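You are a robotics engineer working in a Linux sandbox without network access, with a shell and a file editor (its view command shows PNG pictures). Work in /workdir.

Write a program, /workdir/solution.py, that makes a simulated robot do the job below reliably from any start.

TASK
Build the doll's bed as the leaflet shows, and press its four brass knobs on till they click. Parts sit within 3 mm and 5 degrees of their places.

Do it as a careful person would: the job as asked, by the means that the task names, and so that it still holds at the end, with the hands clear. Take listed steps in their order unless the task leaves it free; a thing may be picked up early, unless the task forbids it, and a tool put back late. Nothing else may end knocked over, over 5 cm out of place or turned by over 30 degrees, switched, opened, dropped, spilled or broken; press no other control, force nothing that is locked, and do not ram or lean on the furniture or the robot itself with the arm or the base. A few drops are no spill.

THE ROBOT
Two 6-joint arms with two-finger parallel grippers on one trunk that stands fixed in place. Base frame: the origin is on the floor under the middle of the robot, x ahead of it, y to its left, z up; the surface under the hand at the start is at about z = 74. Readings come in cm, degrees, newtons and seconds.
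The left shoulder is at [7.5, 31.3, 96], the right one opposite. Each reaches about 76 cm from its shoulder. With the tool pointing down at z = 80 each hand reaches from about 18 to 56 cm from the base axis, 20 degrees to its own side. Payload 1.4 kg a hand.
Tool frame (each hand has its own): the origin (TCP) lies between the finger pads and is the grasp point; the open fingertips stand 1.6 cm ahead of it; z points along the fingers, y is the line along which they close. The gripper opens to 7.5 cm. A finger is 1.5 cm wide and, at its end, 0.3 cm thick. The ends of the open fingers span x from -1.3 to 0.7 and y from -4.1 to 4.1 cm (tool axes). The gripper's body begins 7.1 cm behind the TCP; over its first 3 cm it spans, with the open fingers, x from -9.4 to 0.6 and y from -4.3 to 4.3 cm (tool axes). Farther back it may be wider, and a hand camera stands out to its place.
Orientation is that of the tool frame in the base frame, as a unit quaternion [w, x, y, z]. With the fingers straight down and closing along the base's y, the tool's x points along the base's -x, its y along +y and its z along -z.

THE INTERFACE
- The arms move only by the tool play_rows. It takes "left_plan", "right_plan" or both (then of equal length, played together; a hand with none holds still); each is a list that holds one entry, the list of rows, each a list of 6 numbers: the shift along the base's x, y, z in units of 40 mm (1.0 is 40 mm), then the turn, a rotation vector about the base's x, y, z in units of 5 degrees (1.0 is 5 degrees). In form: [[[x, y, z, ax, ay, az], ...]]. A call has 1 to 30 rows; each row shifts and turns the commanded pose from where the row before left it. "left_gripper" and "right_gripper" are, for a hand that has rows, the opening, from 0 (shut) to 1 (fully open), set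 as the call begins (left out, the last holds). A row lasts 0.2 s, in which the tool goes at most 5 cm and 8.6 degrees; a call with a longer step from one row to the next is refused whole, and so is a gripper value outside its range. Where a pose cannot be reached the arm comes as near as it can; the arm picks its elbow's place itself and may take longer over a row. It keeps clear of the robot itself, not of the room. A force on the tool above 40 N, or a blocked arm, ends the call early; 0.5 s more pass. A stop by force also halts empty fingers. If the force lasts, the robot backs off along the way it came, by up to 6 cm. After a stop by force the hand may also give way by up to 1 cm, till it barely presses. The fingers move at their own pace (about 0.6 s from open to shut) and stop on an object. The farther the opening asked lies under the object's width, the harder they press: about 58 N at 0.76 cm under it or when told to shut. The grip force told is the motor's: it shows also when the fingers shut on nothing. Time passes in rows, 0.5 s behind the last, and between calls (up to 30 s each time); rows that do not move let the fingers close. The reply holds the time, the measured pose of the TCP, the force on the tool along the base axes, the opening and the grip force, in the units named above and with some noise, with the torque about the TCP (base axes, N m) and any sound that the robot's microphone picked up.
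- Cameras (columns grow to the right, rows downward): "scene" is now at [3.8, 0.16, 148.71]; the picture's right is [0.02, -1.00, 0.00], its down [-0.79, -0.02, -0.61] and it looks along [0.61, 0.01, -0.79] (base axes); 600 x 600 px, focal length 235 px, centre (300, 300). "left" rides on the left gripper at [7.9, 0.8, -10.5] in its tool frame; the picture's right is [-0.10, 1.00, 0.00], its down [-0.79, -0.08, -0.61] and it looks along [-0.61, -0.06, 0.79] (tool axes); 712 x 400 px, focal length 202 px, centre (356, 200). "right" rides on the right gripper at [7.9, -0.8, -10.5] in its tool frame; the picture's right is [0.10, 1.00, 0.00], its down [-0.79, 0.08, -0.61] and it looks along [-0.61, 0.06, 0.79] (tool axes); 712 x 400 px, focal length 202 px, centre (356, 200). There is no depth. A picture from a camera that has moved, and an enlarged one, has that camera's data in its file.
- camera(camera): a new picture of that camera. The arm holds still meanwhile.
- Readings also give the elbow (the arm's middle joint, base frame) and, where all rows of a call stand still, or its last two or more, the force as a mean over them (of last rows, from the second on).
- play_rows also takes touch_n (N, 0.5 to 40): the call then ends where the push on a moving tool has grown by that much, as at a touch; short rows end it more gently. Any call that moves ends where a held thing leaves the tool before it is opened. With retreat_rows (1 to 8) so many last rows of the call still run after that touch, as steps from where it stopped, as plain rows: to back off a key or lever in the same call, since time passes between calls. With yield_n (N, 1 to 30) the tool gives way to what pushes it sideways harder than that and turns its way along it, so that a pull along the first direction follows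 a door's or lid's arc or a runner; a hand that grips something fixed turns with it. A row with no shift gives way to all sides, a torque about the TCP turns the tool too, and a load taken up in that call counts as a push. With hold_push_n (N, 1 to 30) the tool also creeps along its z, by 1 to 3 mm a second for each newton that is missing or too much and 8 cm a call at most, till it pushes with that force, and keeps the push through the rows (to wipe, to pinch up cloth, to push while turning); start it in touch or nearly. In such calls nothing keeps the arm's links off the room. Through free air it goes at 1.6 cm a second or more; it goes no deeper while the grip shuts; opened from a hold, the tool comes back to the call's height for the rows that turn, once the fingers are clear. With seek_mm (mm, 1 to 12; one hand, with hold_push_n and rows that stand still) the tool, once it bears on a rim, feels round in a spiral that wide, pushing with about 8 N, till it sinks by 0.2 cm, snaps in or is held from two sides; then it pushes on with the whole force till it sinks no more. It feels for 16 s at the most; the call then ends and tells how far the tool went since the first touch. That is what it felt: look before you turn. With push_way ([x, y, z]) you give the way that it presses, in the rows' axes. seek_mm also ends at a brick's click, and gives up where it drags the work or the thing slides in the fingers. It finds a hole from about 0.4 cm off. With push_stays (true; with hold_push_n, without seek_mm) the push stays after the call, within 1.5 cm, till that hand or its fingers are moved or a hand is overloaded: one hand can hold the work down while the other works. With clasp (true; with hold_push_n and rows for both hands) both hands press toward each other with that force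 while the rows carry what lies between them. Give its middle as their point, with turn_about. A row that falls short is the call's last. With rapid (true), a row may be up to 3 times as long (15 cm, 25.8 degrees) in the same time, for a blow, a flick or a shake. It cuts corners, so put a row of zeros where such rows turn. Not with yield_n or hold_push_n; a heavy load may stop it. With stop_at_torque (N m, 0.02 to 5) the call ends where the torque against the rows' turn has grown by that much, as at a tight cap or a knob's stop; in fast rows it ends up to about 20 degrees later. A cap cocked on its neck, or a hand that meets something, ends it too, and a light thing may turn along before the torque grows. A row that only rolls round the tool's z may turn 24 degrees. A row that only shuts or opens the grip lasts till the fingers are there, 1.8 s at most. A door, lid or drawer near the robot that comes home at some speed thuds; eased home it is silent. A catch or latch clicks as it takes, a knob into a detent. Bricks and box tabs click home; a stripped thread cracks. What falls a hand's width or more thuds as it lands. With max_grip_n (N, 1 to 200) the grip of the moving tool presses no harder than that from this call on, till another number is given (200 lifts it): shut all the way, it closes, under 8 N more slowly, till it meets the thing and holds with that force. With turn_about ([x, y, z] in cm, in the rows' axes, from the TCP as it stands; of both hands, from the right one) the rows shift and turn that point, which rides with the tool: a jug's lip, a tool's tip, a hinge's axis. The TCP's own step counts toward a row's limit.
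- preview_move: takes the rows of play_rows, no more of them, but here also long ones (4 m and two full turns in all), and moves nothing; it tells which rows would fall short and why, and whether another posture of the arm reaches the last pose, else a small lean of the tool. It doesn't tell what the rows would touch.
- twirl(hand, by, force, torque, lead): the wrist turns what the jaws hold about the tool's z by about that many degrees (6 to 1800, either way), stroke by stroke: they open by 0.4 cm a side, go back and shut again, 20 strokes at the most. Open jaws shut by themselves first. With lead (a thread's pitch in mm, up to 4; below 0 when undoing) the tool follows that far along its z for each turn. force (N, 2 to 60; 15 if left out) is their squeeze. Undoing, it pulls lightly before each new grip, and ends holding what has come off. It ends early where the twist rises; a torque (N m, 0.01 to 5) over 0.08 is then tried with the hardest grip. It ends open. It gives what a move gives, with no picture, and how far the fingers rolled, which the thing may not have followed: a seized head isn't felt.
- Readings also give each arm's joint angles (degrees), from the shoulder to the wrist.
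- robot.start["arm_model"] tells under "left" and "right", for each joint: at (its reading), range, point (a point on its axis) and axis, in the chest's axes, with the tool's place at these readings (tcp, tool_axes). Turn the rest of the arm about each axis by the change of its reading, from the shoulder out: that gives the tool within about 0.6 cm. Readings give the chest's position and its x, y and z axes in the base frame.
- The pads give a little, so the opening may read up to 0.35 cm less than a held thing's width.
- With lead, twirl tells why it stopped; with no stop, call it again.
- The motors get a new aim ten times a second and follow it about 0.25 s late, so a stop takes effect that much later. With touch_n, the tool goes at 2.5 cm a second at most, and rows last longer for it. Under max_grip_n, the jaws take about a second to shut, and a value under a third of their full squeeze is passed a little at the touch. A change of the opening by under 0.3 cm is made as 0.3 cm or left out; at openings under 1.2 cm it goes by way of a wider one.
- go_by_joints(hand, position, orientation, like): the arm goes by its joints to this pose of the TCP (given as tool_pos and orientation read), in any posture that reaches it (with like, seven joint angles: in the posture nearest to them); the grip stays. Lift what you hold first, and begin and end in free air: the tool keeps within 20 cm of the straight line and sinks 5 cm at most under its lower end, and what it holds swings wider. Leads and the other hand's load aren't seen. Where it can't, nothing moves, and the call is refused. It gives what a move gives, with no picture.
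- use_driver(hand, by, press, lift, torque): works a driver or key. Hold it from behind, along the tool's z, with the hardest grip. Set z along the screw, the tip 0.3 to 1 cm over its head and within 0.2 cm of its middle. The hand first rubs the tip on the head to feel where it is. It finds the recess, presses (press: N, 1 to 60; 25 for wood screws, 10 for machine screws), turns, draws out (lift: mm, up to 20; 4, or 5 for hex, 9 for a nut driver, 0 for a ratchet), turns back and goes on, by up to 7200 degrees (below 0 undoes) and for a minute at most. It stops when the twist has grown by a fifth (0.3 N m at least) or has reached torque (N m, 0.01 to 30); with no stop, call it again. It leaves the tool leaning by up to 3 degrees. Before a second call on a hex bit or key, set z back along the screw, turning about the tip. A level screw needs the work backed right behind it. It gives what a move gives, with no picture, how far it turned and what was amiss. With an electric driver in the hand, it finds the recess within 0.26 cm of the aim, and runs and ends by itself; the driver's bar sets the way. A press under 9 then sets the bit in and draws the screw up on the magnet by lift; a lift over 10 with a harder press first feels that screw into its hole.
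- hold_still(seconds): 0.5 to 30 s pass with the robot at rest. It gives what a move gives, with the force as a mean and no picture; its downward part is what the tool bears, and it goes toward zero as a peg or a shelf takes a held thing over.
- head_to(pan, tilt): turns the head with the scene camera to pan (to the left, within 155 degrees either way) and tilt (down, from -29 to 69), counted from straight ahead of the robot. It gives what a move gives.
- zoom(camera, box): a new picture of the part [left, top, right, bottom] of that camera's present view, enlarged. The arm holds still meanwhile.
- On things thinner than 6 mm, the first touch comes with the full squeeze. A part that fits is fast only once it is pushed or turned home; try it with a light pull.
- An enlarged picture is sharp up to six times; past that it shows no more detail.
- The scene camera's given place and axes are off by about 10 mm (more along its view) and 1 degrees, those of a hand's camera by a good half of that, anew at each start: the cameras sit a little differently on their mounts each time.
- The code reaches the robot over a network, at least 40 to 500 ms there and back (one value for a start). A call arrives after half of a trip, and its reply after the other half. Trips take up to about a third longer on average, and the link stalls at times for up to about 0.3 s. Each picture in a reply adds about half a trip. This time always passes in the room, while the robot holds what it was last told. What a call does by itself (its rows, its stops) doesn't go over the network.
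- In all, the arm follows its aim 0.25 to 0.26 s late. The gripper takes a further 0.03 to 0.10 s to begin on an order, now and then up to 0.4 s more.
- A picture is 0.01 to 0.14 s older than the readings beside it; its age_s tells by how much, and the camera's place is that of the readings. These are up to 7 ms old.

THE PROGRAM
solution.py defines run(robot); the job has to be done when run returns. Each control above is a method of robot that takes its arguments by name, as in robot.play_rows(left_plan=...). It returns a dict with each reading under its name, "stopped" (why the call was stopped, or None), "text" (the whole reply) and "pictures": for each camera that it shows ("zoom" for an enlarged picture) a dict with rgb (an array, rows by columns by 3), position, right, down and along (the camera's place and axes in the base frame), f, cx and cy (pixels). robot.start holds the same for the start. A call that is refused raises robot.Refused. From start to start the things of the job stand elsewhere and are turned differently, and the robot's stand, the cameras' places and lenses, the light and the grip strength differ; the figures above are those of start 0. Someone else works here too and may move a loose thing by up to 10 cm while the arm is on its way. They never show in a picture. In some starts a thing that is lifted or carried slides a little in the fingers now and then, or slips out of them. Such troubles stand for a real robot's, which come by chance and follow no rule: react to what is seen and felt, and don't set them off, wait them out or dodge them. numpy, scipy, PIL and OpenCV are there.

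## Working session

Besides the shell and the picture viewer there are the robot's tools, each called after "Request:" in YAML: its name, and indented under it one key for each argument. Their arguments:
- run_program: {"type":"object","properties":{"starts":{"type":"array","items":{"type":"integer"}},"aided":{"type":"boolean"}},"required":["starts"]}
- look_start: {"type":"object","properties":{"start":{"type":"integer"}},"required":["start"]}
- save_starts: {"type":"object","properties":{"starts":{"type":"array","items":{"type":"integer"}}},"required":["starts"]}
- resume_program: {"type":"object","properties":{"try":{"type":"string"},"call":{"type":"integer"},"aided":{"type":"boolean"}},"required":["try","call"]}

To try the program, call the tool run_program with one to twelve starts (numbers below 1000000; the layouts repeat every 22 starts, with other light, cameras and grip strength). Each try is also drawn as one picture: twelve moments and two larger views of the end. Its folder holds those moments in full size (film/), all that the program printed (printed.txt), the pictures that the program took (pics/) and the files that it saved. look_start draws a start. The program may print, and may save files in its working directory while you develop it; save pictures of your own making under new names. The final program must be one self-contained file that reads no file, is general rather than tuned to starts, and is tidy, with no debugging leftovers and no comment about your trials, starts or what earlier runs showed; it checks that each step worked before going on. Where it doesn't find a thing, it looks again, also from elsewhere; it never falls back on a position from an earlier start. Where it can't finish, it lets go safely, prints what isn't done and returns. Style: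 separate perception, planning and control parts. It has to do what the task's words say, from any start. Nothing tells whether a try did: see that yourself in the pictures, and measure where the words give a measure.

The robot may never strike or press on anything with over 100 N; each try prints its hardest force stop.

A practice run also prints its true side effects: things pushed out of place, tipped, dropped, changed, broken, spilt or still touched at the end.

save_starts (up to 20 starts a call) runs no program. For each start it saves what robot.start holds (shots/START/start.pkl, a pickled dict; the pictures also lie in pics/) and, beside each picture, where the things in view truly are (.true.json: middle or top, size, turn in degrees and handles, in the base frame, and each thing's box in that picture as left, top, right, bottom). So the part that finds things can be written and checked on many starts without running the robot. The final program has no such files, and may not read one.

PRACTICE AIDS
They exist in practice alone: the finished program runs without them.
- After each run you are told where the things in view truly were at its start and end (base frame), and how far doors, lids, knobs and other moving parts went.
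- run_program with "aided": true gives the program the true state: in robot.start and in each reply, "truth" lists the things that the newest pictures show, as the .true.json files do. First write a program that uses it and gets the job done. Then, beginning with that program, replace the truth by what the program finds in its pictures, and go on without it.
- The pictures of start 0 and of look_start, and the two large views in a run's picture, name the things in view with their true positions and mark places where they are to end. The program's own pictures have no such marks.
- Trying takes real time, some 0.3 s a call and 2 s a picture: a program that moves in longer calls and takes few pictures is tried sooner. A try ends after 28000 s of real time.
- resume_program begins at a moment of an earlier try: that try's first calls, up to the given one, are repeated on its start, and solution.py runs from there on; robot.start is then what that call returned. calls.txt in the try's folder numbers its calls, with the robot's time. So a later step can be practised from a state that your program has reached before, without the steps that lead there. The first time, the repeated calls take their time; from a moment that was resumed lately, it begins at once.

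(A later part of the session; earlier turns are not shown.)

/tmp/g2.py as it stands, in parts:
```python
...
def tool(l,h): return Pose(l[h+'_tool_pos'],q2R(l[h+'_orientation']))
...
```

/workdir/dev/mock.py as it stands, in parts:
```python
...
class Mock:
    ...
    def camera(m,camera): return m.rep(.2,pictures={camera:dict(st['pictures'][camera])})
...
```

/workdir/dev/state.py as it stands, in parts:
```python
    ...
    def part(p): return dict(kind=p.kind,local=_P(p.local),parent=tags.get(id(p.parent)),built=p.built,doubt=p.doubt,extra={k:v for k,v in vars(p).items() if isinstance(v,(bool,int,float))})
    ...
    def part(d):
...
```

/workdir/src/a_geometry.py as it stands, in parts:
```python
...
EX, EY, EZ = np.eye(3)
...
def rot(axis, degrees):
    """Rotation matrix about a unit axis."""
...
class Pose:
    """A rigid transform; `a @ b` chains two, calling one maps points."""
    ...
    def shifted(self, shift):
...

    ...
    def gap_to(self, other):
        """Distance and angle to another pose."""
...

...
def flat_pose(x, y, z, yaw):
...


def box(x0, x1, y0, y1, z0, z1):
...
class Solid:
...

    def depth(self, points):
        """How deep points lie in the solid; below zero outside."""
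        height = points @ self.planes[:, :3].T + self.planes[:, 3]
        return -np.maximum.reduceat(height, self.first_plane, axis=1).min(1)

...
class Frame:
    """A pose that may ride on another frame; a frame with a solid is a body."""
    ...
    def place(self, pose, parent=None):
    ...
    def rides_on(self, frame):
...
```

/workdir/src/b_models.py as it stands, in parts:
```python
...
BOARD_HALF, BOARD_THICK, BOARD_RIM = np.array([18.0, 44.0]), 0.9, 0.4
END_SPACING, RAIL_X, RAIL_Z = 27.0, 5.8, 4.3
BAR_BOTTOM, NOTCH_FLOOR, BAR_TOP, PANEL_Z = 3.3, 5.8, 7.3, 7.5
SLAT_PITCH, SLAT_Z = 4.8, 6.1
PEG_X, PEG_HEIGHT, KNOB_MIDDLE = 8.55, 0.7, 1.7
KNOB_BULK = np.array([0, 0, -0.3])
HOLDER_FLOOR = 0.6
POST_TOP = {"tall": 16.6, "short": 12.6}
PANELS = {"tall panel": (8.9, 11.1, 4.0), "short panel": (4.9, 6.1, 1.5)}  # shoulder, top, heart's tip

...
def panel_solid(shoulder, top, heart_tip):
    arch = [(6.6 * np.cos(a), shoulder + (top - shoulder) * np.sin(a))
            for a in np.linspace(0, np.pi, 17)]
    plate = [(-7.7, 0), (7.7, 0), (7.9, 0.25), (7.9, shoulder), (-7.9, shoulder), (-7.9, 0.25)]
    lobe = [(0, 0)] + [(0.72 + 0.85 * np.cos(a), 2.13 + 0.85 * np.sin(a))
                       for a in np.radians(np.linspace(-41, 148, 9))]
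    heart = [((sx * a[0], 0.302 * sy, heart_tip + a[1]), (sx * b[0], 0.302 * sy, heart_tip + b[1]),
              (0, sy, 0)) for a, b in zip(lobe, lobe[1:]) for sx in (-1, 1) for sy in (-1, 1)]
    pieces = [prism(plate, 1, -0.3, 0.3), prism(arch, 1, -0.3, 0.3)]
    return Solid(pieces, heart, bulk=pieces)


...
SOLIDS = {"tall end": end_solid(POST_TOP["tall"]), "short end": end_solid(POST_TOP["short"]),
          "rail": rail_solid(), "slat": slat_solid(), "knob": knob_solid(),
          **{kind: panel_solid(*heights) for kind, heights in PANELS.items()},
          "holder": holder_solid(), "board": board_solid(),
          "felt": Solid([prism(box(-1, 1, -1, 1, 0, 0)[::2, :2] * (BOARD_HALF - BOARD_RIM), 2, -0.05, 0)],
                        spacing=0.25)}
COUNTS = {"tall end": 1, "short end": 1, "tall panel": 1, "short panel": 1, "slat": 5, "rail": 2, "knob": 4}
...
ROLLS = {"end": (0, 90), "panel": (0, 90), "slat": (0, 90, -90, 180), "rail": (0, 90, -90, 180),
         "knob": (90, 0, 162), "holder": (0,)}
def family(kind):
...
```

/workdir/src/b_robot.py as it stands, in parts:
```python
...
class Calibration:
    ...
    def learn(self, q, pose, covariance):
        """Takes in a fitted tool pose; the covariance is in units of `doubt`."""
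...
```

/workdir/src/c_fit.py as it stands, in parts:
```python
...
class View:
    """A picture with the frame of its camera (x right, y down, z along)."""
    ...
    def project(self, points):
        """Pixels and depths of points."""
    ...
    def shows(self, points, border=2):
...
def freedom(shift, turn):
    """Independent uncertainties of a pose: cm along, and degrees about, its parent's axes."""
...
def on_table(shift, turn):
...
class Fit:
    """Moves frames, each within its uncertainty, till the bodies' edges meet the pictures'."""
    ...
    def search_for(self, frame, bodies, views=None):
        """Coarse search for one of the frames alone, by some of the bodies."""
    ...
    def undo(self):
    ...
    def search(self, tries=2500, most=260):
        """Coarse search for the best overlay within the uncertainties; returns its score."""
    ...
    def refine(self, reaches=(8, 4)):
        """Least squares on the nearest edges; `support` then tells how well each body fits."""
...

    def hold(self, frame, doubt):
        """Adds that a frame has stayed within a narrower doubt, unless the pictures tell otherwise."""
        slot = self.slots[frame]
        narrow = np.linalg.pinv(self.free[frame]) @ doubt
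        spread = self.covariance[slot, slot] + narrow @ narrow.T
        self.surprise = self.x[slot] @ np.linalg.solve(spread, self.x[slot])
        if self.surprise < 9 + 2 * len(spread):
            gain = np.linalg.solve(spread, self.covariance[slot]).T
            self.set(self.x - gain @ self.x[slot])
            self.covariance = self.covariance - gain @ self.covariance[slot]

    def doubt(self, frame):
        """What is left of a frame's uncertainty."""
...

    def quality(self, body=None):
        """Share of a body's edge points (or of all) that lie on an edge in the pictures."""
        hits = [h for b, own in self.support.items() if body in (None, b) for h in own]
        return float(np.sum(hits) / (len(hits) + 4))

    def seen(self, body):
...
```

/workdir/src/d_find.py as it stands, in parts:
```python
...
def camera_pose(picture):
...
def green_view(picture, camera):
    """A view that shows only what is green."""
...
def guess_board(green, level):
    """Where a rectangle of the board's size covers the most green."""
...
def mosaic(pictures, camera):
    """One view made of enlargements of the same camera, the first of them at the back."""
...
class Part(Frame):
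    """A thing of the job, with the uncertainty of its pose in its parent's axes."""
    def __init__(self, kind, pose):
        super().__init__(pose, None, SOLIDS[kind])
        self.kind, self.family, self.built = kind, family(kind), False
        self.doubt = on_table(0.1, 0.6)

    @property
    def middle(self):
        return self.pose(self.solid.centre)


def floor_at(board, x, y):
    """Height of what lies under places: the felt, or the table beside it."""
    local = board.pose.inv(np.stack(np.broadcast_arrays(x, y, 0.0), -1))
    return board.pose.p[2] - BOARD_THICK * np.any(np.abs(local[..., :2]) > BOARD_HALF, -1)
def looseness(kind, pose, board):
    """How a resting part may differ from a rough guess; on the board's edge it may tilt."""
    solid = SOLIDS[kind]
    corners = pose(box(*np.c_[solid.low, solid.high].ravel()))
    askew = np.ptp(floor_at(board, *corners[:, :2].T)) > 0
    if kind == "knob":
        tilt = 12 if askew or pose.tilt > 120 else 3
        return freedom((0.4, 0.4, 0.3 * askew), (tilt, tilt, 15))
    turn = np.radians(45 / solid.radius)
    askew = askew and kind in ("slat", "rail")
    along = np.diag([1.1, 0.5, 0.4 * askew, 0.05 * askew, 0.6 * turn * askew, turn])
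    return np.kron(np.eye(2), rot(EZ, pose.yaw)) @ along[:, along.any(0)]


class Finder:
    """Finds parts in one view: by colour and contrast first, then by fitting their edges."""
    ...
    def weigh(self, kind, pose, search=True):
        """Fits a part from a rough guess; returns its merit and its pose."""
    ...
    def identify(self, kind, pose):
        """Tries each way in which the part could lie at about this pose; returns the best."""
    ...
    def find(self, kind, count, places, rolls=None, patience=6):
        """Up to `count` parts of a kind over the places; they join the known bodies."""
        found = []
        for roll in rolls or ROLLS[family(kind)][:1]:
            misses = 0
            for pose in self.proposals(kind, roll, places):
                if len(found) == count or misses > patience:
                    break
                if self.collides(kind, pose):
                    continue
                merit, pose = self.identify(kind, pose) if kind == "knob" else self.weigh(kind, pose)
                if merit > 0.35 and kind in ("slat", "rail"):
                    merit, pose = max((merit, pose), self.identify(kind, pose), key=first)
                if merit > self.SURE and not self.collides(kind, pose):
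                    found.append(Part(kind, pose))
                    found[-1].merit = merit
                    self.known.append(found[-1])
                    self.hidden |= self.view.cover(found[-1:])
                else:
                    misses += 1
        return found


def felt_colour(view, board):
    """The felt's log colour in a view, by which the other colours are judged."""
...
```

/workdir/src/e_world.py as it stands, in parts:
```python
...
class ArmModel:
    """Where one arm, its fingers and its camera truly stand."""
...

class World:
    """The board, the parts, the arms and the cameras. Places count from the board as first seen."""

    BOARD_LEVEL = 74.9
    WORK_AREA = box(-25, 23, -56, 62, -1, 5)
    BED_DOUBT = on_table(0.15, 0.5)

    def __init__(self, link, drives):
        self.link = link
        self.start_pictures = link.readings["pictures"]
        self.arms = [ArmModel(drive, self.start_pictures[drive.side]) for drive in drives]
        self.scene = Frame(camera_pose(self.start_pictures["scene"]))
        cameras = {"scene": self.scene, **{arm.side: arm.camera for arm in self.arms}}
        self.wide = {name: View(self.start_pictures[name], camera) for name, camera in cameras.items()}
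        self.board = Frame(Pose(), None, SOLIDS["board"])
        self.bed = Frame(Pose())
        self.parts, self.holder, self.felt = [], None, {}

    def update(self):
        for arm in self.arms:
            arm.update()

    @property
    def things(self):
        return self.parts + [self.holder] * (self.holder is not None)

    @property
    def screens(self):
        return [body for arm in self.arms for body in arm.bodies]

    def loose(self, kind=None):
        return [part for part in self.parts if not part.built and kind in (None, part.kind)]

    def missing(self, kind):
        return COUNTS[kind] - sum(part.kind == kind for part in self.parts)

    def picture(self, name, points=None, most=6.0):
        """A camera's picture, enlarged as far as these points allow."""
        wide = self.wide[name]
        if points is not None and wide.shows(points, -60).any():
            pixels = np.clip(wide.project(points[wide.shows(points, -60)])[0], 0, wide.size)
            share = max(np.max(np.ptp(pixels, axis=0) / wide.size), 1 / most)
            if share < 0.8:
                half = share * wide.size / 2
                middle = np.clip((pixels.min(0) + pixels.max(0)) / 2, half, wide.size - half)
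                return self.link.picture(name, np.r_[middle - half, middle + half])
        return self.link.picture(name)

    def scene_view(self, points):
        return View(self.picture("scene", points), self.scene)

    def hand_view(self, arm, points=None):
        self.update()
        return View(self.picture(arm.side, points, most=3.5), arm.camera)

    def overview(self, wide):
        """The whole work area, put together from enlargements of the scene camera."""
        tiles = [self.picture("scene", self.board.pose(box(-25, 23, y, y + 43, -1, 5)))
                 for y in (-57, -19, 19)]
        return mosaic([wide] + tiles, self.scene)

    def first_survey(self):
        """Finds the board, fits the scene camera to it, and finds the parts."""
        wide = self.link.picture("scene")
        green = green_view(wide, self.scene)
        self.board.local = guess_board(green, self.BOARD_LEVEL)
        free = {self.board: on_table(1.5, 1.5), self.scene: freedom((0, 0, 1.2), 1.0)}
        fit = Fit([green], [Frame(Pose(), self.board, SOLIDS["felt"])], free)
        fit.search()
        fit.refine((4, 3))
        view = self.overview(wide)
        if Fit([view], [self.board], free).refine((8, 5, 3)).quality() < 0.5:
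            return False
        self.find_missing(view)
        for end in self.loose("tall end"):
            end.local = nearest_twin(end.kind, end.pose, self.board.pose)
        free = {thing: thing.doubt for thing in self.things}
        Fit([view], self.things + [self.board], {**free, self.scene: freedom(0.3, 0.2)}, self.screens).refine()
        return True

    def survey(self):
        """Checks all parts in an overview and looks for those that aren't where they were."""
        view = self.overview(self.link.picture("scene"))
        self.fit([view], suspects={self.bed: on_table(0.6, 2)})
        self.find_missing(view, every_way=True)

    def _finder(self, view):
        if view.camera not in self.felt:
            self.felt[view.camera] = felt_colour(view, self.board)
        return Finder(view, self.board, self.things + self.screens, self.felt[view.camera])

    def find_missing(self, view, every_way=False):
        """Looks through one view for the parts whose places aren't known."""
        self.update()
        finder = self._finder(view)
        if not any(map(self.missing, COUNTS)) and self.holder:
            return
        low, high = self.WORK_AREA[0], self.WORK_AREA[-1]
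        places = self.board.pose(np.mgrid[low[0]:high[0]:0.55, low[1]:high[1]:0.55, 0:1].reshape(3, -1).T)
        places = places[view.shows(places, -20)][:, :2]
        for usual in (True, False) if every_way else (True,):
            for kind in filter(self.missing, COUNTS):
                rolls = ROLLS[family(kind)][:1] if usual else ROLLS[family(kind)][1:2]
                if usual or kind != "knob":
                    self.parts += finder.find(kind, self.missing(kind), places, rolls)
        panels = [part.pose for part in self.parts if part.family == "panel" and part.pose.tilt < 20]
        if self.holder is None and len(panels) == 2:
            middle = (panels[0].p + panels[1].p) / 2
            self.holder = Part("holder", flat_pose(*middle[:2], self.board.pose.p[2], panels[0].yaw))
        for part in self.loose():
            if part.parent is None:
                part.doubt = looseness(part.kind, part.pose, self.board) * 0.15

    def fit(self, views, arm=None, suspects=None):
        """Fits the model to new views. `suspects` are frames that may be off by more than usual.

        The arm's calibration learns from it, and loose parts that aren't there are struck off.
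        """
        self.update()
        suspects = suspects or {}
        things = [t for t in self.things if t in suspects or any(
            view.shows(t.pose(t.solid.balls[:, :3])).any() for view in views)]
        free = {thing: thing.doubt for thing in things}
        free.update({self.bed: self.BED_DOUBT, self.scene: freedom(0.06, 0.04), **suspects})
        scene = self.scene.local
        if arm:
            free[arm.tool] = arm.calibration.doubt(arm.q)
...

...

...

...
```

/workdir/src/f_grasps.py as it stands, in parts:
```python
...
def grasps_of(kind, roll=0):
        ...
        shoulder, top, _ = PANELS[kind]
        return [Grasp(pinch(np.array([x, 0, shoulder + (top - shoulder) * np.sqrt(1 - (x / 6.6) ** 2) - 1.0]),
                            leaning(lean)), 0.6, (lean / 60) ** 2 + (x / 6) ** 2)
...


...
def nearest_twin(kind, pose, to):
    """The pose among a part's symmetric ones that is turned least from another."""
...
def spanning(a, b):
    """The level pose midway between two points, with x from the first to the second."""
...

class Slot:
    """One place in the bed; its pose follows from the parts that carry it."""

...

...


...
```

```bash
cd /workdir && cat dev/x_press.py; for s in 2 5 8 14; do echo == $s; grep -A60 'PRESS (' runs/012_start$s/log.txt | grep -E 'PRESS|ff|snap|!!' | cut -c1-230; done
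```

```text
def _bear_down(self):
    q, clicked = self.arm.q, False; p0=self.arm.tool.pose.p
    log('bear start F',self.drive.reading('contact_force'),self.drive.reading('wrist_torque'))
    for newtons in (4, 8, 12, 16, 20, 24, 28, 32, 36):
        reply = self.drive.play([q + self.drive.centre + self.drive.bearing_down(q, newtons)] * 3)
        self.world.update()
        log('bear',newtons,'ff',self.drive.bearing_down(q, newtons),'dq',self.arm.q-q,'dp',self.arm.tool.pose.p-p0,'F',self.drive.reading('contact_force'),self.drive.reading('wrist_torque'))
        clicked = "click" in reply["text"]
        if clicked or reply["stopped"]:
            break
    self._checked(self.drive.play(np.linspace(self.drive.aim, self.drive.q + self.drive.centre, 4)[1:]))
    log('bear end','dq',self.arm.q-q,'dp',self.arm.tool.pose.p-p0,'F',self.drive.reading('contact_force'))
    return True
Hand._bear_down=_bear_down
== 2
  93  140.2  PRESS (38.04,4.99,93.20 y-40.3 t0.0) left lean 10
 105  155.1   bear 4 ff [ 0.    1.09  0.71 -0.11 -0.19  0.06] dq [0.12 0.05 0.03 0.01 0.   0.03] dp [ 0.04  0.08 -0.05] F [0.5, -0.7, 1.1] [0.03, 0.04, 0.01]
 106  156.3   bear 8 ff [ 0.    2.18  1.42 -0.23 -0.38  0.11] dq [-0.04  0.11  0.09 -0.   -0.08  0.03] dp [-0.03  0.03 -0.11] F [-0.4, -0.3, 4.8] [0.08, 0.09, 0.04]
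 107  157.4   bear 12 ff [ 0.    3.26  2.12 -0.34 -0.58  0.17] dq [-0.11  0.21  0.07 -0.03 -0.18  0.01] dp [-0.04 -0.   -0.17] F [0.7, -0.1, 9.7] [0.1, 0.03, -0.03]
 108  158.6   bear 16 ff [ 0.    4.35  2.83 -0.45 -0.77  0.22] dq [-0.04  0.27  0.09 -0.02 -0.2  -0.02] dp [-0.02  0.05 -0.22] F [-0.5, 0.3, 12.6] [0.02, 0.01, -0.03]
 109  159.8   bear 20 ff [ 0.    5.44  3.54 -0.56 -0.96  0.28] dq [-0.12  0.32  0.16 -0.13 -0.27  0.01] dp [-0.03  0.02 -0.29] F [2.0, -1.4, 17.4] [-0.01, 0.02, 0.02]
 110  161.0   bear 24 ff [ 0.    6.53  4.25 -0.68 -1.15  0.33] dq [-0.02  0.37  0.19 -0.11 -0.31  0.05] dp [ 0.01  0.1  -0.33] F [0.0, -0.7, 21.3] [0.04, -0.03, 0.02]
 111  162.2   bear 28 ff [ 0.    7.61  4.95 -0.79 -1.34  0.39] dq [-0.12  0.45  0.31 -0.1  -0.4   0.05] dp [-0.07  0.1  -0.43] F [-1.0, 0.5, 23.9] [0.03, -0.06, 0.05]
 112  163.4   !! play_rows None heard: snap
 112  163.4   bear 32 ff [ 0.    8.7   5.66 -0.9  -1.53  0.45] dq [-0.05  0.62  0.77 -0.33 -0.45  0.09] dp [-0.13  0.23 -0.75] F [0.9, -0.7, 28.0] [0.15, -0.16, 0.05]
 113  164.6   bear 36 ff [ 0.    9.79  6.37 -1.01 -1.73  0.5 ] dq [-0.04  1.06  0.82 -0.42 -0.49  0.1 ] dp [-0.13  0.25 -1.06] F [2.7, -2.4, 30.9] [0.0, -0.16, 0.03]
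 116  168.5  PRESSED True
 129  192.9   study off [-0.2  -0.04  2.12] T[54.7, 4.8, 95.6] y-135.0 t1 d[-0.51  0.01 -0.12] T[46.3, 5.0, 83.5] y-90.0 t0 d[-0.52  0.03 -0.05]
 133  195.1   study off [0.12 0.08 0.6 ] T[54.9, 5.1, 94.1] y-135.0 t1 d[-0.56  0.08 -0.1 ] T[46.3, 5.0, 83.5] y-90.0 t0 d[-0.53  0.05 -0.05]
 142  203.0   study off [-0.01 -0.08  0.25] T[54.8, 4.9, 93.8] y-135.0 t2 d[-0.6   0.01 -0.05] T[46.3, 5.0, 83.5] y-90.0 t0 d[-0.51  0.02 -0.05]
 156  216.3  PRESS (55.35,4.92,93.20 y26.3 t0.0) left lean 35
 164  227.6   bear 4 ff [ 0.    1.5   0.94  1.74 -0.97  0.05] dq [-0.02  0.04  0.11  0.09 -0.11  0.13] dp [-0.05  0.04 -0.11] F [5.1, -2.5, 4.2] [-0.05, -0.03, 0.02]
 165  228.8   bear 8 ff [ 0.    3.    1.87  3.47 -1.94  0.09] dq [-0.02  0.16  0.12  0.17 -0.29  0.1 ] dp [-0.07  0.11 -0.26] F [3.3, -0.5, 7.3] [0.0, 0.05, -0.02]
 166  230.0   bear 12 ff [ 0.    4.49  2.81  5.21 -2.91  0.14] dq [-0.01  0.21  0.21  0.2  -0.48  0.14] dp [-0.08  0.18 -0.36] F [4.7, -0.6, 11.7] [-0.01, 0.04, -0.01]
 167  231.2   !! play_rows None heard: snap
 167  231.2   bear 16 ff [ 0.    5.99  3.75  6.94 -3.89  0.19] dq [-0.02  0.05  0.95 -0.28 -0.59  0.12] dp [-0.14  0.22 -0.58] F [5.9, -2.2, 16.0] [0.1, -0.13, 0.02]
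== 5
  88  120.3  PRESS (33.50,19.59,93.20 y107.3 t0.0) left lean 10
  97  134.1   bear 4 ff [ 0.    0.78  0.74  0.22 -0.25  0.04] dq [ 0.05  0.01  0.07 -0.02  0.01  0.08] dp [-0.02  0.04 -0.04] F [-0.2, 0.0, 0.8] [-0.01, 0.02, -0.05]
  98  135.3   bear 8 ff [ 0.    1.56  1.48  0.43 -0.51  0.08] dq [ 0.03  0.03  0.15 -0.12 -0.03  0.01] dp [-0.02  0.03 -0.08] F [0.9, -0.2, 3.9] [0.0, 0.04, -0.05]
  99  136.4   bear 12 ff [ 0.    2.33  2.22  0.65 -0.76  0.11] dq [ 0.18  0.12  0.19 -0.09 -0.01  0.08] dp [-0.02  0.12 -0.14] F [-0.4, -0.1, 7.7] [0.03, 0.05, -0.03]
 100  137.6   bear 16 ff [ 0.    3.11  2.96  0.86 -1.02  0.15] dq [ 0.15  0.12  0.27 -0.12 -0.03  0.07] dp [-0.05  0.12 -0.17] F [1.3, -1.2, 11.8] [0.04, 0.11, -0.06]
 101  138.8   bear 20 ff [ 0.    3.89  3.7   1.08 -1.27  0.19] dq [ 0.23  0.18  0.36 -0.13 -0.01  0.1 ] dp [-0.08  0.16 -0.23] F [0.8, -0.2, 15.6] [0.03, 0.08, 0.0]
 102  140.0   !! play_rows None heard: snap
 102  140.0   bear 24 ff [ 0.    4.67  4.44  1.3  -1.53  0.23] dq [ 0.14  0.22  0.62 -0.48 -0.02  0.11] dp [-0.08  0.12 -0.37] F [0.5, -0.3, 19.7] [0.15, 0.15, -0.01]
 103  141.2   bear 28 ff [ 0.    5.45  5.18  1.51 -1.78  0.27] dq [ 0.21  0.32  0.89 -0.4  -0.06  0.13] dp [-0.23  0.22 -0.52] F [0.4, -0.7, 22.2] [0.09, 0.03, -0.05]
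 104  142.3   bear 32 ff [ 0.    6.22  5.92  1.73 -2.03  0.3 ] dq [ 0.04  0.79  1.05 -0.37 -0.01  0.1 ] dp [-0.37  0.18 -0.8 ] F [0.2, -0.6, 24.7] [-0.02, -0.03, -0.02]
 105  143.5   bear 36 ff [ 0.    7.    6.66  1.94 -2.29  0.34] dq [ 0.07  0.93  1.09 -0.37 -0.04  0.11] dp [-0.39  0.21 -0.87] F [2.0, -0.8, 28.0] [-0.03, 0.01, 0.01]
 108  147.5  PRESSED True
 121  172.1   study off [-2.46 -0.25  3.54] T[48.3, 17.7, 97.2] y-158.0 t1 d[-0.55 -0.8   0.06] T[41.5, 19.0, 83.5] y-90.0 t0 d[-0.8  -0.8  -0.05]
 125  174.5   study off [-0.11  0.32  0.2 ] T[50.1, 19.3, 93.9] y-158.0 t0 d[-0.53 -0.76  0.1 ] T[41.5, 19.0, 83.5] y-90.0 t0 d[-0.84 -0.77 -0.05]
 131  178.5   study off [ 0.01 -0.09  0.31] T[50.4, 19.1, 94.0] y-160.0 t0 d[-0.55 -0.7   0.09] T[41.5, 19.0, 83.5] y-90.0 t0 d[-0.83 -0.78 -0.05]
 135  180.3   study off [ 0.03 -0.02  0.32] T[50.4, 19.1, 94.0] y-160.0 t1 d[-0.54 -0.75  0.08] T[41.5, 19.0, 83.5] y-90.0 t0 d[-0.83 -0.79 -0.05]
== 8
  91  121.5  PRESS (34.31,-4.90,93.20 y-58.7 t0.0) right lean 10
 101  137.5   bear 4 ff [-0.    1.02  0.75  0.21 -0.06  0.03] dq [ 0.06  0.05  0.06 -0.01 -0.1  -0.02] dp [-0.06  0.03 -0.06] F [-0.3, -2.1, 0.9] [-0.01, -0.04, 0.04]
 102  138.7   bear 8 ff [-0.    2.04  1.49  0.42 -0.12  0.05] dq [ 0.08  0.15  0.11 -0.04 -0.09 -0.  ] dp [-0.09  0.03 -0.14] F [-0.6, -0.8, 4.7] [0.0, -0.01, 0.04]
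 103  139.9   bear 12 ff [-0.    3.06  2.24  0.63 -0.19  0.08] dq [ 0.16  0.19  0.15 -0.02 -0.1  -0.02] dp [-0.14  0.04 -0.18] F [1.3, 0.6, 10.7] [0.0, -0.02, 0.03]
 104  141.0   bear 16 ff [-0.    4.08  2.98  0.84 -0.25  0.1 ] dq [ 0.11  0.23  0.23 -0.06 -0.17 -0.03] dp [-0.15  0.02 -0.24] F [2.8, 1.8, 13.6] [-0.08, 0.14, 0.02]
 105  142.2   bear 20 ff [-0.    5.11  3.73  1.05 -0.31  0.13] dq [-0.02  0.29  0.3  -0.08 -0.26 -0.1 ] dp [-0.12 -0.05 -0.3 ] F [-0.4, 0.9, 16.7] [-0.07, 0.03, 0.0]
 106  143.3   !! play_rows None heard: snap
 106  143.3   bear 24 ff [-0.    6.13  4.48  1.27 -0.37  0.16] dq [ 0.03  0.42  0.43 -0.27 -0.18 -0.06] dp [-0.12 -0.03 -0.44] F [0.6, 0.5, 19.7] [-0.05, 0.07, 0.0]
 107  144.5   bear 28 ff [-0.    7.15  5.22  1.48 -0.43  0.18] dq [ 0.12  0.48  0.81 -0.28 -0.26 -0.01] dp [-0.31 -0.1  -0.64] F [0.5, -0.5, 22.4] [-0.08, 0.08, 0.0]
 108  145.7   bear 32 ff [-0.    8.17  5.97  1.69 -0.49  0.21] dq [ 0.14  1.07  0.84 -0.22 -0.29 -0.09] dp [-0.37 -0.14 -1.  ] F [-0.2, -0.8, 25.2] [0.07, 0.0, 0.02]
 109  146.8   bear 36 ff [-0.    9.19  6.71  1.9  -0.56  0.23] dq [ 0.25  1.17  0.91 -0.24 -0.26 -0.03] dp [-0.44 -0.12 -1.09] F [-0.2, -1.0, 28.3] [0.07, 0.0, 0.04]
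 112  150.7  PRESSED True
 123  169.2   study off [ 0.03 -0.52  2.79] T[50.1, -3.5, 96.1] y142.0 t3 d[-1.45  1.16 -0.28] T[41.3, -4.0, 83.5] y-90.0 t0 d[-1.58  1.18 -0.05]
 127  171.6   study off [-0.23  0.1  -0.04] T[49.9, -4.1, 93.5] y142.0 t3 d[-1.61  1.17 -0.06] T[41.3, -4.0, 83.5] y-90.0 t0 d[-1.6   1.06 -0.05]
 137  180.4   study off [ 0.03 -0.02  0.18] T[49.8, -4.0, 93.8] y143.0 t5 d[-1.58  1.08  0.02] T[41.3, -4.0, 83.5] y-90.0 t0 d[-1.59  1.05 -0.05]
 143  185.2    study off [ 0.02  0.06 -0.02] T[49.8, -4.0, 93.7] y143.0 t5 d[-1.59  1.12  0.12] T[41.3, -4.0, 83.5] y-90.0 t0 d[-1.59  1.06 -0.05]
 167  200.6  PRESS (51.41,-5.11,93.20 y163.7 t0.0) right lean 27
 177  216.0   bear 4 ff [-0.    1.4   0.89  1.39  0.44  0.05] dq [0.04 0.11 0.   0.   0.   0.04] dp [-0.03  0.03 -0.09] F [7.1, 3.3, 6.0] [-0.04, 0.15, 0.06]
 178  217.1   bear 8 ff [-0.    2.8   1.79  2.77  0.88  0.09] dq [ 0.05  0.16  0.12 -0.02  0.07  0.03] dp [-0.05 -0.   -0.2 ] F [7.6, 3.9, 11.3] [-0.05, 0.07, -0.02]
 179  218.3   bear 12 ff [-0.    4.19  2.68  4.16  1.33  0.14] dq [ 0.02  0.25  0.19  0.08  0.08 -0.07] dp [-0.1  -0.06 -0.32] F [0.7, 0.7, 9.6] [0.02, -0.05, -0.06]
 180  219.5   bear 16 ff [-0.    5.59  3.57  5.54  1.77  0.18] dq [ 0.05  0.33  0.21  0.3   0.16 -0.08] dp [-0.19 -0.11 -0.41] F [5.0, 2.8, 15.7] [-0.01, 0.03, -0.03]
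 181  220.6   bear 20 ff [-0.    6.99  4.47  6.93  2.21  0.23] dq [ 0.11  0.45  0.28  0.37  0.19 -0.02] dp [-0.28 -0.1  -0.56] F [3.1, 1.8, 18.2] [0.05, -0.01, 0.0]
 182  221.8   bear 24 ff [-0.    8.39  5.36  8.32  2.65  0.27] dq [ 0.11  0.54  0.64  0.43  0.19 -0.08] dp [-0.42 -0.18 -0.82] F [0.0, 0.0, 20.9] [0.18, -0.08, 0.0]
 183  222.9   bear 28 ff [-0.    9.79  6.25  9.7   3.09  0.32] dq [ 0.07  0.71  0.66  0.47  0.1  -0.08] dp [-0.45 -0.21 -0.98] F [-2.5, 0.4, 23.9] [0.09, -0.08, 0.01]
 184  224.1   !! play_rows None heard: snap
 184  224.1   bear 32 ff [-0.   11.19  7.15 11.09  3.54  0.37] dq [ 0.12  1.42  0.72  0.4   0.06 -0.07] dp [-0.53 -0.18 -1.59] F [0.6, 0.6, 27.2] [0.09, -0.05, -0.02]
 185  225.2   !! play_rows stopped in row 3 (right hand): the arm was blocked; the commanded pose is now the measured one stops so far: 1 | stopped in row 3 (right hand): the arm was blocked; the commanded pose is now the measured
 185  225.2   bear 36 ff [-0.   12.58  8.04 12.48  3.98  0.41] dq [ 0.13  0.24  0.2  -0.11 -0.13  0.01] dp [-0.12  0.11 -0.29] F [-1.9, -0.1, 3.0] [-0.12, -0.06, -0.05]
 186  227.1   !! play_rows None stops so far: 1
 187  228.0    !! play_rows None heard: thud | stops so far: 1
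 188  229.4    !! play_rows None right hand out of reach, approached as far as the arm can: row 4 (row 4: the arm is stretched; short by 2.6 cm and 5.0 degrees) | stops so far: 1
 188  229.4  PRESSED True
 189  230.2  !! play_rows None right hand out of reach, approached as far as the arm can: row 1 (row 1: the arm is stretched; short by 2.4 cm and 5.0 degrees) | stops so far: 1
== 14
  89  112.9  PRESS (37.40,16.63,93.20 y83.3 t0.0) left lean 10
  97  122.8   bear 4 ff [ 0.    0.94  0.68 -0.27 -0.07 -0.02] dq [-0.03  0.06  0.01  0.01 -0.02  0.03] dp [-0.02 -0.01 -0.04] F [-1.4, 0.3, 1.0] [0.0, 0.07, 0.01]
  98  124.0   bear 8 ff [ 0.    1.87  1.36 -0.54 -0.14 -0.04] dq [-0.03  0.1   0.02  0.03 -0.13  0.03] dp [-0.02  0.03 -0.07] F [0.8, 0.0, 6.2] [-0.07, 0.11, 0.05]
  99  125.1   bear 12 ff [ 0.    2.81  2.05 -0.81 -0.22 -0.06] dq [-0.03  0.1   0.11 -0.07 -0.13  0.03] dp [-0.02  0.03 -0.11] F [2.4, -1.4, 10.4] [-0.07, 0.11, 0.08]
 100  126.3   bear 16 ff [ 0.    3.75  2.73 -1.08 -0.29 -0.08] dq [-0.13  0.15  0.15 -0.06 -0.12  0.04] dp [-0.07 -0.01 -0.15] F [1.9, 0.3, 14.1] [-0.03, 0.17, 0.03]
 101  127.4   bear 20 ff [ 0.    4.68  3.41 -1.35 -0.36 -0.1 ] dq [-0.12  0.14  0.25 -0.14 -0.22 -0.06] dp [-0.07  0.01 -0.2 ] F [1.9, -1.6, 17.9] [0.01, 0.14, -0.03]
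 102  128.6   bear 24 ff [ 0.    5.62  4.09 -1.62 -0.43 -0.12] dq [-0.09  0.28  0.18 -0.06 -0.21  0.01] dp [-0.07  0.03 -0.24] F [-2.3, 1.9, 20.9] [-0.07, 0.01, 0.03]
 103  129.7   bear 28 ff [ 0.    6.56  4.78 -1.89 -0.51 -0.13] dq [-0.01  0.34  0.23 -0.07 -0.19 -0.07] dp [-0.07  0.08 -0.3 ] F [-1.3, 0.7, 23.4] [-0.02, 0.03, -0.05]
 104  130.9   bear 32 ff [ 0.    7.5   5.46 -2.16 -0.58 -0.15] dq [-0.01  0.72  0.59 -0.14 -0.19 -0.07] dp [-0.22  0.15 -0.67] F [1.1, -1.1, 27.2] [-0.01, -0.01, -0.01]
 105  132.1   bear 36 ff [ 0.    8.43  6.14 -2.43 -0.65 -0.17] dq [-0.11  0.93  0.6  -0.12 -0.21  0.04] dp [-0.26  0.11 -0.8 ] F [0.1, 0.2, 29.3] [-0.05, 0.05, 0.06]
 108  136.3  PRESSED True
 120  160.6   study off [-1.54  3.16  3.33] T[51.5, 16.7, 96.9] y77.0 t0 d[ 0.12 -1.31 -0.03] T[46.1, 15.3, 83.5] y-90.0 t0 d[ 0.06 -1.38 -0.05]
 124  163.2   study off [-0.12 -0.07  0.01] T[54.7, 15.3, 93.7] y77.0 t3 d[ 0.01 -1.36  0.1 ] T[46.1, 15.3, 83.5] y-90.0 t0 d[-0.01 -1.39 -0.05]
 130  167.1   study off [-0.02 -0.05  0.33] T[54.7, 15.3, 94.1] y77.0 t5 d[ 0.01 -1.39  0.17] T[46.1, 15.3, 83.5] y-90.0 t0 d[-0.02 -1.41 -0.05]
 136  171.7    study off [-0.06 -0.04 -0.09] T[54.7, 15.3, 93.6] y77.0 t5 d[ 0.04 -1.4   0.09] T[46.1, 15.3, 83.5] y-90.0 t0 d[-0.01 -1.43 -0.05]
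 137  173.0    !! play_rows None heard: thud
```

```bash
cd /workdir
python - <<'EOF'
import re
def sub(path, old, new, count=1):
    s=open(path).read(); assert old in s,(path,old[:60]); open(path,'w').write(s.replace(old,new,count))
# models
sub('src/b_models.py','END_SPACING, RAIL_X, RAIL_Z = 27.0, 5.8, 4.3','END_SPACING, RAIL_X, RAIL_Z = 27.0, 5.8, 4.35')
sub('src/b_models.py','BAR_BOTTOM, NOTCH_FLOOR, BAR_TOP, PANEL_Z = 3.3, 5.8, 7.3, 7.5','BAR_BOTTOM, NOTCH_FLOOR, BAR_TOP, PANEL_Z = 3.38, 5.85, 7.35, 7.45')
sub('src/b_models.py','SLAT_PITCH, SLAT_Z = 4.8, 6.1','SLAT_PITCH, SLAT_Z = 4.8, 6.15')
sub('src/b_models.py','POST_TOP = {"tall": 16.6, "short": 12.6}','POST_TOP = {"tall": 16.56, "short": 12.56}')
sub('src/b_models.py','for a in np.linspace(0, np.pi, 17)]','for a in np.linspace(0, np.pi, 17)]')
sub('src/b_models.py','arch = [(6.6 * np.cos(a)','arch = [(ARCH_HALF * np.cos(a)')
sub('src/b_models.py','HOLDER_FLOOR = 0.6','HOLDER_FLOOR, ARCH_HALF = 0.6, 6.7')
sub('src/b_models.py','(8.9, 11.1, 4.0), "short panel": (4.9, 6.1, 1.5)','(8.9, 11.1, 3.95), "short panel": (4.9, 6.08, 1.45)')
sub('src/f_grasps.py','(x / 6.6)','(x / ARCH_HALF)')
# fit: drop hold/doubt
s=open('src/c_fit.py').read()
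a=s.index('    def hold(self, frame, doubt):'); b=s.index('    def quality(self')
open('src/c_fit.py','w').write(s[:a]+s[b:])
# part
sub('src/d_find.py','''        self.kind, self.family, self.built = kind, family(kind), False
        self.doubt = on_table(0.1, 0.6)
''','''        self.kind, self.family, self.slot = kind, family(kind), None
        self.doubt = on_table(0.1, 0.6)
''')
sub('src/d_find.py','''        return self.pose(self.solid.centre)

''','''        return self.pose(self.solid.centre)

    def corners(self, margin=0.0):
        return self.pose(self.solid.box(margin))

''')
sub('src/d_find.py','''    corners = pose(box(*np.c_[solid.low, solid.high].ravel()))
    askew = np.ptp(floor_at(board, *corners[:, :2].T)) > 0''','''    askew = np.ptp(floor_at(board, *pose(solid.box())[:, :2].T)) > 0''')
sub('src/d_find.py','''                    found[-1].merit = merit
''','')
sub('src/a_geometry.py','''    def depth(self, points):''','''    def box(self, margin=0.0):
        return box(*np.c_[self.low - margin, self.high + margin].ravel())

    def depth(self, points):''')
# slots
s=open('src/f_grasps.py').read()
a=s.index('class Slot:')
s=s[:a]+'''# Heights over its seat at which a part could first touch the bed, and at which it enters its joint.
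TOP = {"tall end": 0.0, "short end": 0.0, "rail": 3.0, "slat": 1.2, "knob": PEG_HEIGHT,
       "tall panel": POST_TOP["tall"] - PANEL_Z, "short panel": POST_TOP["short"] - PANEL_Z}
ENTRY = {**TOP, "rail": 1.5, "slat": 0.6}
HOVER = {kind: height + 2.2 for kind, height in TOP.items()}

# How far the corners of a part that counts as seated may be off, along its axes.
SEATED = {"tall end": (1.0, 1.0, 0.3), "short end": (0.8, 0.3, 0.3), "rail": (0.3, 0.35, 0.35),
          "slat": (0.3, 0.3, 0.35), "knob": (0.4, 0.4, 0.55), **dict.fromkeys(PANELS, (0.4, 0.45, 0.4))}


class Slot:
    """One place in the bed: a point of the part that carries it, or the span between those of two."""

    STAGGER = 0.9

    def __init__(self, name, kind, supports, offset):
        self.name, self.kind, self.supports, self.offset = name, kind, supports, offset
        self.part = None

    @property
    def actual(self):
        return self.pose if self.part is None else self.part.pose

    @property
    def bearings(self):
        return [support.actual @ self.offset for support in self.supports] or [self.offset]

    @property
    def pose(self):
        bearings = self.bearings
        return bearings[0] if len(bearings) == 1 else spanning(*(bearing.p for bearing in bearings))

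    @property
    def gates(self):
        """The poses on its way down at which the part enters a joint.

        A rail slopes and enters the short end first, which then follows it to the right spacing.
        """
        pose, entry = self.pose, ENTRY[self.kind]
        if self.kind != "rail":
            return [pose.shifted(EZ * entry)]
        spare = (Pose.gap_to(*self.bearings)[0] - END_SPACING) / 2
        slope = rot(EY, -np.degrees(self.STAGGER / END_SPACING))
        return [pose @ Pose((end * spare, 0, entry - end * self.STAGGER / 2), slope) for end in (-1, 1)]

    def holds(self, pose):
        """Whether a part at this pose sits in the slot."""
        seat, corners = nearest_twin(self.kind, self.pose, pose), SOLIDS[self.kind].box()
        return bool(np.all(np.abs((pose(corners) - seat(corners)) @ seat.R) < SEATED[self.kind]))


def bed_slots(site):
    """The slots in the leaflet's order, for a bed about a site whose y points to the tall end."""
    tall = Slot("tall end", "tall end", [], site @ Pose(EY * END_SPACING / 2))
    short = Slot("short end", "short end", [tall], Pose(-EY * END_SPACING))
    ends = {"tall": tall, "short": short}
    rails = [Slot(f"{side} rail", "rail", [short, tall], Pose((x, 0, RAIL_Z)))
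             for side, x in (("far", RAIL_X), ("near", -RAIL_X))]
    slats = [Slot(f"slat {k + 3}", "slat", rails[::-1], Pose((k * SLAT_PITCH, 0, SLAT_Z - RAIL_Z)))
             for k in (2, -2, 1, -1, 0)]
    panels = [Slot(f"{name} panel", f"{name} panel", [end], Pose(EZ * PANEL_Z)) for name, end in ends.items()]
    knobs = [Slot(f"{side} knob of the {name} end", "knob", [end], Pose((x, 0, POST_TOP[name] + KNOB_MIDDLE)))
             for side, x in (("far", PEG_X), ("near", -PEG_X)) for name, end in ends.items()]
    return [tall, short] + rails + slats + panels + knobs
'''
open('src/f_grasps.py','w').write(s)
EOF
grep -h "FIT#" runs/012_start{2,8,12,17}/log.txt | grep -E "knob|panel" | sed -E 's/.*FIT#[0-9]+ //' | cut -c1-120 | awk 'NR%4==0' | head -24
```

```text
v3 q0.88 | knob 0.06,3.9 q0.73/214 (37.98,4.99,94.09 y-44.9 t0.9) | bed 0.04,0.0 | tool 0.04,0.2  0.4s
v3 q0.87 | knob 0.03,1.5 q0.90/121 (55.46,5.02,94.50 y27.6 t0.2) | bed 0.02,0.0 | tool 0.12,0.2  0.2s
v3 q0.90 | knob 0.12,3.0 q0.92/175 (55.31,4.93,93.31 y26.2 t3.0) | bed 0.03,0.1 | tool 0.05,0.1  0.3s
v3 q0.83 | knob 0.03,4.5 q0.78/217 (34.29,-4.91,93.68 y-59.4 t0.6) | bed 0.01,0.0 | tool 0.04,0.1  0.3s
v3 q0.81 | knob 0.05,1.5 q0.72/131 (51.37,-5.07,94.08 y157.2 t2.0) | bed 0.07,0.0 | tool 0.06,0.1  0.4s
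v3 q0.81 | knob 0.03,1.6 q0.74/140 (51.38,-5.10,94.12 y161.7 t1.8) | bed 0.01,0.0 | tool 0.01,0.1  0.3s
v3 q0.85 | tall panel 0.22,0.5 q0.89/260 (47.04,4.93,91.33 y-0.5 t0.9) | bed 0.04,0.0 | tool 0.13,0.2  0.4s
v3 q0.85 | tall panel 0.05,0.2 q0.89/263 (47.05,4.98,91.80 y-0.4 t0.8) | bed 0.04,0.1 | tool 0.03,0.1  0.4s
v3 q0.84 | tall panel 0.19,0.8 q0.83/290 (47.54,4.71,90.98 y-0.2 t1.1) | bed 0.06,0.1 | tool 0.11,0.2  0.5s
v3 q0.89 | tall panel 0.02,0.1 q0.94/247 (45.41,10.66,91.68 y-0.4 t0.7) | bed 0.07,0.3 | tool 0.03,0.1  0.3s
v3 q0.88 | tall panel 0.01,0.1 q0.93/247 (45.05,10.70,91.49 y-0.3 t0.9) | bed 0.02,0.1 | tool 0.04,0.1  0.3s
v3 q0.89 | tall panel 0.02,0.1 q0.93/249 (44.99,10.68,91.86 y-0.4 t0.5) | bed 0.00,0.1 | tool 0.02,0.0  0.3s
v3 q0.88 | tall panel 0.02,0.1 q0.93/244 (44.86,10.77,91.76 y0.0 t1.0) | bed 0.09,0.4 | tool 0.07,0.1  0.2s
v3 q0.85 | tall panel 0.51,1.5 q0.95/103 (44.63,10.71,82.61 y1.3 t1.5) | bed 0.17,0.5 | tool 0.13,0.2  0.3s
v3 q0.80 | tall panel 0.08,0.1 q0.82/346 (45.36,10.39,91.20 y1.8 t0.9) | bed 0.05,0.0 | tool 0.01,0.1  0.5s
```

```bash
cd /workdir && python - <<'EOF'
s=open('src/e_world.py').read()
a=s.index('class World:')
s=s[:a]+'''class World:
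    """The board, the parts, the arms and the cameras. Places count from the board as first seen."""

    BOARD_LEVEL = 74.9
    WORK_AREA = box(-25, 23, -56, 62, -1, 5)
    BED_ROOM = box(-10, 10, -16, 16, 0, 14)
    POOR = 0.35

    def __init__(self, link, drives):
        self.link = link
        self.start_pictures = link.readings["pictures"]
        self.arms = [ArmModel(drive, self.start_pictures[drive.side]) for drive in drives]
        self.scene = Frame(camera_pose(self.start_pictures["scene"]))
        cameras = {"scene": self.scene, **{arm.side: arm.camera for arm in self.arms}}
        self.wide = {name: View(self.start_pictures[name], camera) for name, camera in cameras.items()}
        self.board = Frame(Pose(), None, SOLIDS["board"])
        self.bed = Frame(Pose())
        self.parts, self.holder, self.felt = [], None, {}

    def update(self):
        for arm in self.arms:
            arm.update()

    @property
    def things(self):
        return self.parts + [self.holder] * (self.holder is not None)

    @property
    def screens(self):
        return [body for arm in self.arms for body in arm.bodies]

    def loose(self, kind=None):
        return [part for part in self.parts if part.slot is None and kind in (None, part.kind)]

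    def missing(self, kind):
        return COUNTS[kind] - sum(part.kind == kind for part in self.parts)

    def held(self, body):
        return any(body.rides_on(arm.tool) for arm in self.arms)

    def forget(self, part):
        self.parts.remove(part)
        if part.slot:
            part.slot.part = None

    # ---- pictures ---------------------------------------------------------------------

    def _window(self, name, points, most):
        """The part of a camera's picture that holds these points; None where it is most of it."""
        wide = self.wide[name]
        points = points[wide.shows(points, -60)]
        if not len(points):
            return None
        pixels = np.clip(wide.project(points)[0], 0, wide.size)
        half = max(np.max(np.ptp(pixels, axis=0) / wide.size), 1 / most) * wide.size / 2
        middle = np.clip((pixels.min(0) + pixels.max(0)) / 2, half, wide.size - half)
        return np.r_[middle - half, middle + half] if half[0] < 0.4 * wide.size[0] else None

    def scene_view(self, points):
        return View(self.link.picture("scene", self._window("scene", points, 6)), self.scene)

    def hand_view(self, arm, points=np.zeros((0, 3))):
        self.update()
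        return View(self.link.picture(arm.side, self._window(arm.side, points, 3.5)), arm.camera)

    def overview(self, wide):
        """The whole work area, put together from enlargements of the scene camera."""
        strips = [self.board.pose(box(-25, 23, y, y + 43, -1, 5)) for y in (-57, -19, 19)]
        return mosaic([wide] + [self.link.picture("scene", self._window("scene", strip, 6)) for strip in strips],
                      self.scene)

    # ---- finding ----------------------------------------------------------------------

    def first_survey(self):
        """Finds the board, fits the scene camera to it, and finds the parts."""
        wide = self.link.picture("scene")
        green = green_view(wide, self.scene)
        self.board.local = guess_board(green, self.BOARD_LEVEL)
        free = {self.board: on_table(1.5, 1.5), self.scene: freedom((0, 0, 1.2), 1.0)}
        fit = Fit([green], [Frame(Pose(), self.board, SOLIDS["felt"])], free)
        fit.search()
        fit.refine((4, 3))
        view = self.overview(wide)
        if Fit([view], [self.board], free).refine((8, 5, 3)).quality() < 0.5:
            return False
        self.find_missing(view)
        for end in self.loose("tall end"):
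            end.local = nearest_twin(end.kind, end.pose, self.board.pose)
        free = {thing: thing.doubt for thing in self.things}
        Fit([view], self.things + [self.board], {**free, self.scene: freedom(0.3, 0.2)}, self.screens).refine()
        return True

    def survey(self):
        """Checks everything in an overview, and looks for the parts that aren't where they were."""
        view = self.overview(self.link.picture("scene"))
        self._follow_board(view)
        fit = self.fit([view], {self.bed: on_table(0.6, 2)})
        for part in self._strays(fit, 10) + [part for part in self.parts if part.slot and part.family == "end"
                                             and fit.seen(part) > 40 and fit.quality(part) < 0.3]:
            self.forget(part)
        self.find_missing(view, every_way=True)

    def _follow_board(self, view):
        """If the board has slid, so has what lies on it."""
        self.update()
        before = self.board.pose
        fit = Fit([view], [self.board], {self.board: on_table(0.5, 0.7)}, self.things + self.screens)
        fit.search()
        if fit.refine().quality() < 0.5 or max(before.gap_to(self.board.pose)) < 0.2:
            fit.undo()
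        for frame in self.things + [self.bed]:
            if frame.parent is None and floor_at(self.board, *frame.pose.p[:2]) == self.BOARD_LEVEL:
                frame.local = self.board.pose @ before.inv @ frame.local

    def _strays(self, fit, points):
        """The loose parts that should show in a fit's views but don't."""
        return [part for part in self.loose()
                if part.parent is None and fit.seen(part) >= points and fit.quality(part) < self.POOR]

    def _finder(self, view):
        if view.camera not in self.felt:
            self.felt[view.camera] = felt_colour(view, self.board)
        return Finder(view, self.board, self.things + self.screens, self.felt[view.camera])

    def find_missing(self, view, every_way=False):
        """Looks through one view for the parts whose places aren't known."""
        self.update()
        finder = self._finder(view)
        if not any(map(self.missing, COUNTS)) and self.holder:
            return
        low, high = self.WORK_AREA[0], self.WORK_AREA[-1]
        places = self.board.pose(np.mgrid[low[0]:high[0]:0.55, low[1]:high[1]:0.55, 0:1].reshape(3, -1).T)
        places = places[view.shows(places, -20)][:, :2]
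        for usual in (True, False) if every_way else (True,):
            for kind in filter(self.missing, COUNTS):
                rolls = ROLLS[family(kind)][:1] if usual else ROLLS[family(kind)][1:2]
                if usual or kind != "knob":
                    for part in finder.find(kind, self.missing(kind), places, rolls):
                        part.doubt = looseness(kind, part.pose, self.board) * 0.15
                        self.parts.append(part)
        panels = [part.pose for part in self.loose() if part.family == "panel" and part.pose.tilt < 20]
        if self.holder is None and len(panels) == 2:
            middle = (panels[0].p + panels[1].p) / 2
            self.holder = Part("holder", flat_pose(*middle[:2], self.board.pose.p[2], panels[0].yaw))

    # ---- tracking ---------------------------------------------------------------------

    def fit(self, views, suspects=None):
        """Fits the model to new views, and teaches the arms' calibrations by it.

        `suspects` are frames that may be off by more than usual. The bed keeps its shape
        unless it is one of them.
        """
        self.update()
        suspects = suspects or {}
        for part in self.parts:
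            if part.slot and part.family != "end" and not self.held(part):
                part.place(nearest_twin(part.kind, part.slot.pose, part.pose), part.parent)
        arms = [arm for arm in self.arms if any(view.camera is arm.camera for view in views)]
        things = [thing for thing in self.things if thing in suspects or not self.held(thing) and any(
            view.shows(thing.pose(thing.solid.balls[:, :3])).any() for view in views)]
        free = {thing: thing.doubt for thing in things if thing.slot is None or self.bed in suspects}
        free.update({self.bed: on_table(0.1, 0.3), self.scene: freedom(0.06, 0.04), **suspects})
        free.update({arm.tool: arm.calibration.doubt(arm.q) for arm in arms})
        scene, fit = self.scene.local, Fit(views, things + [self.board], free, self.things + self.screens)
        for arm in arms:
            fit.search_for(arm.tool, [body for body in fit.bodies if not self.held(body)],
                           [view for view in views if view.camera is arm.camera])
        for frame in suspects:
            fit.search_for(frame, [thing for thing in things if thing.rides_on(frame)])
        if fit.refine((7, 4, 3)).quality() < self.POOR:
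            fit.undo()
        else:
            for arm in arms:
                slot = fit.slots[arm.tool]
                arm.calibration.learn(arm.q, arm.tool.pose, fit.covariance[slot, slot])
        self.scene.local = scene
        self.update()
        return fit

    def look(self, arm, suspects=None):
        """Fits the model to a hand's picture, and has a survey settle what doesn't fit."""
        view = self.hand_view(arm)
        if self._strays(self.fit([view], suspects), 30):
            self.survey()
        return view

    def study(self, arm, focus, suspects=None):
        """Looks closely at points of the bed: from the hand, the head, and the other hand if it keeps watch."""
        views = [self.hand_view(arm), self.scene_view(np.vstack([focus, self.bed.pose(self.BED_ROOM)]))]
        for other in self.arms:
            about = (focus[:, None] + box(-1, 1, -1, 1, -1, 1) * (2 if other is arm else 5)).reshape(-1, 3)
            if (self._window(arm.side, about, 3.5) is not None if other is arm
                    else self.wide[other.side].shows(focus, 20).all()):
                views.append(self.hand_view(other, about))
        return self.fit(views, {self.bed: on_table(0.2, 0.6), **(suspects or {})})

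    def inspect(self, part, arm):
        """Looks from a hand how a loose part lies; returns whether it is still there."""
        about = part.corners(2.5)
        self.parts.remove(part)
        views = [self.hand_view(arm)]
        self.fit(views)
        views += [self.hand_view(arm, about)] if part.kind == "knob" else []
        finder = self._finder(views[-1])
        merit, pose = max(finder.weigh(part.kind, part.pose), finder.identify(part.kind, part.pose), key=first)
        if merit < 0.5:
            self.find_missing(views[0])
            return False
        part.local, leeway = pose, looseness(part.kind, pose, self.board)
        views += [self.scene_view(about)] if leeway[2].any() else []
        Fit(views, [part], {part: leeway}, self.things + self.screens, 5).refine((7, 4, 3))
        part.doubt = leeway * 0.15
        self.parts.append(part)
        return True

    def confirm(self, part, slot, arm):
        """Looks whether a part that was let go sits in its slot; if so, it joins the bed."""
        on_end = part.family in ("panel", "knob")
        part.place(part.pose, slot.supports[0].part if on_end else self.bed)
        part.slot = slot.part = None
        tilt = 6 if part.kind == "knob" else np.degrees(0.7 / part.solid.radius)
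        leeway = on_table(0.3, 2) if part.family == "end" else freedom((0.15, 0.15, 0.5), (tilt, tilt, tilt / 3))
        if self.study(arm, part.corners(), {part: leeway}).quality(part) < 0.4:
            self.forget(part)
            return False
        if not slot.holds(part.pose):
            part.place(part.pose)
            return False
        part.place(nearest_twin(part.kind, part.pose, slot.pose), part.parent)
        part.slot, slot.part = slot, part
        part.doubt = on_table(0.1, 0.35) if part.family == "end" else freedom(0.06, np.degrees(0.05 / part.solid.radius))
        return True
'''
open('src/e_world.py','w').write(s)
EOF
```

```text
(no output)
```

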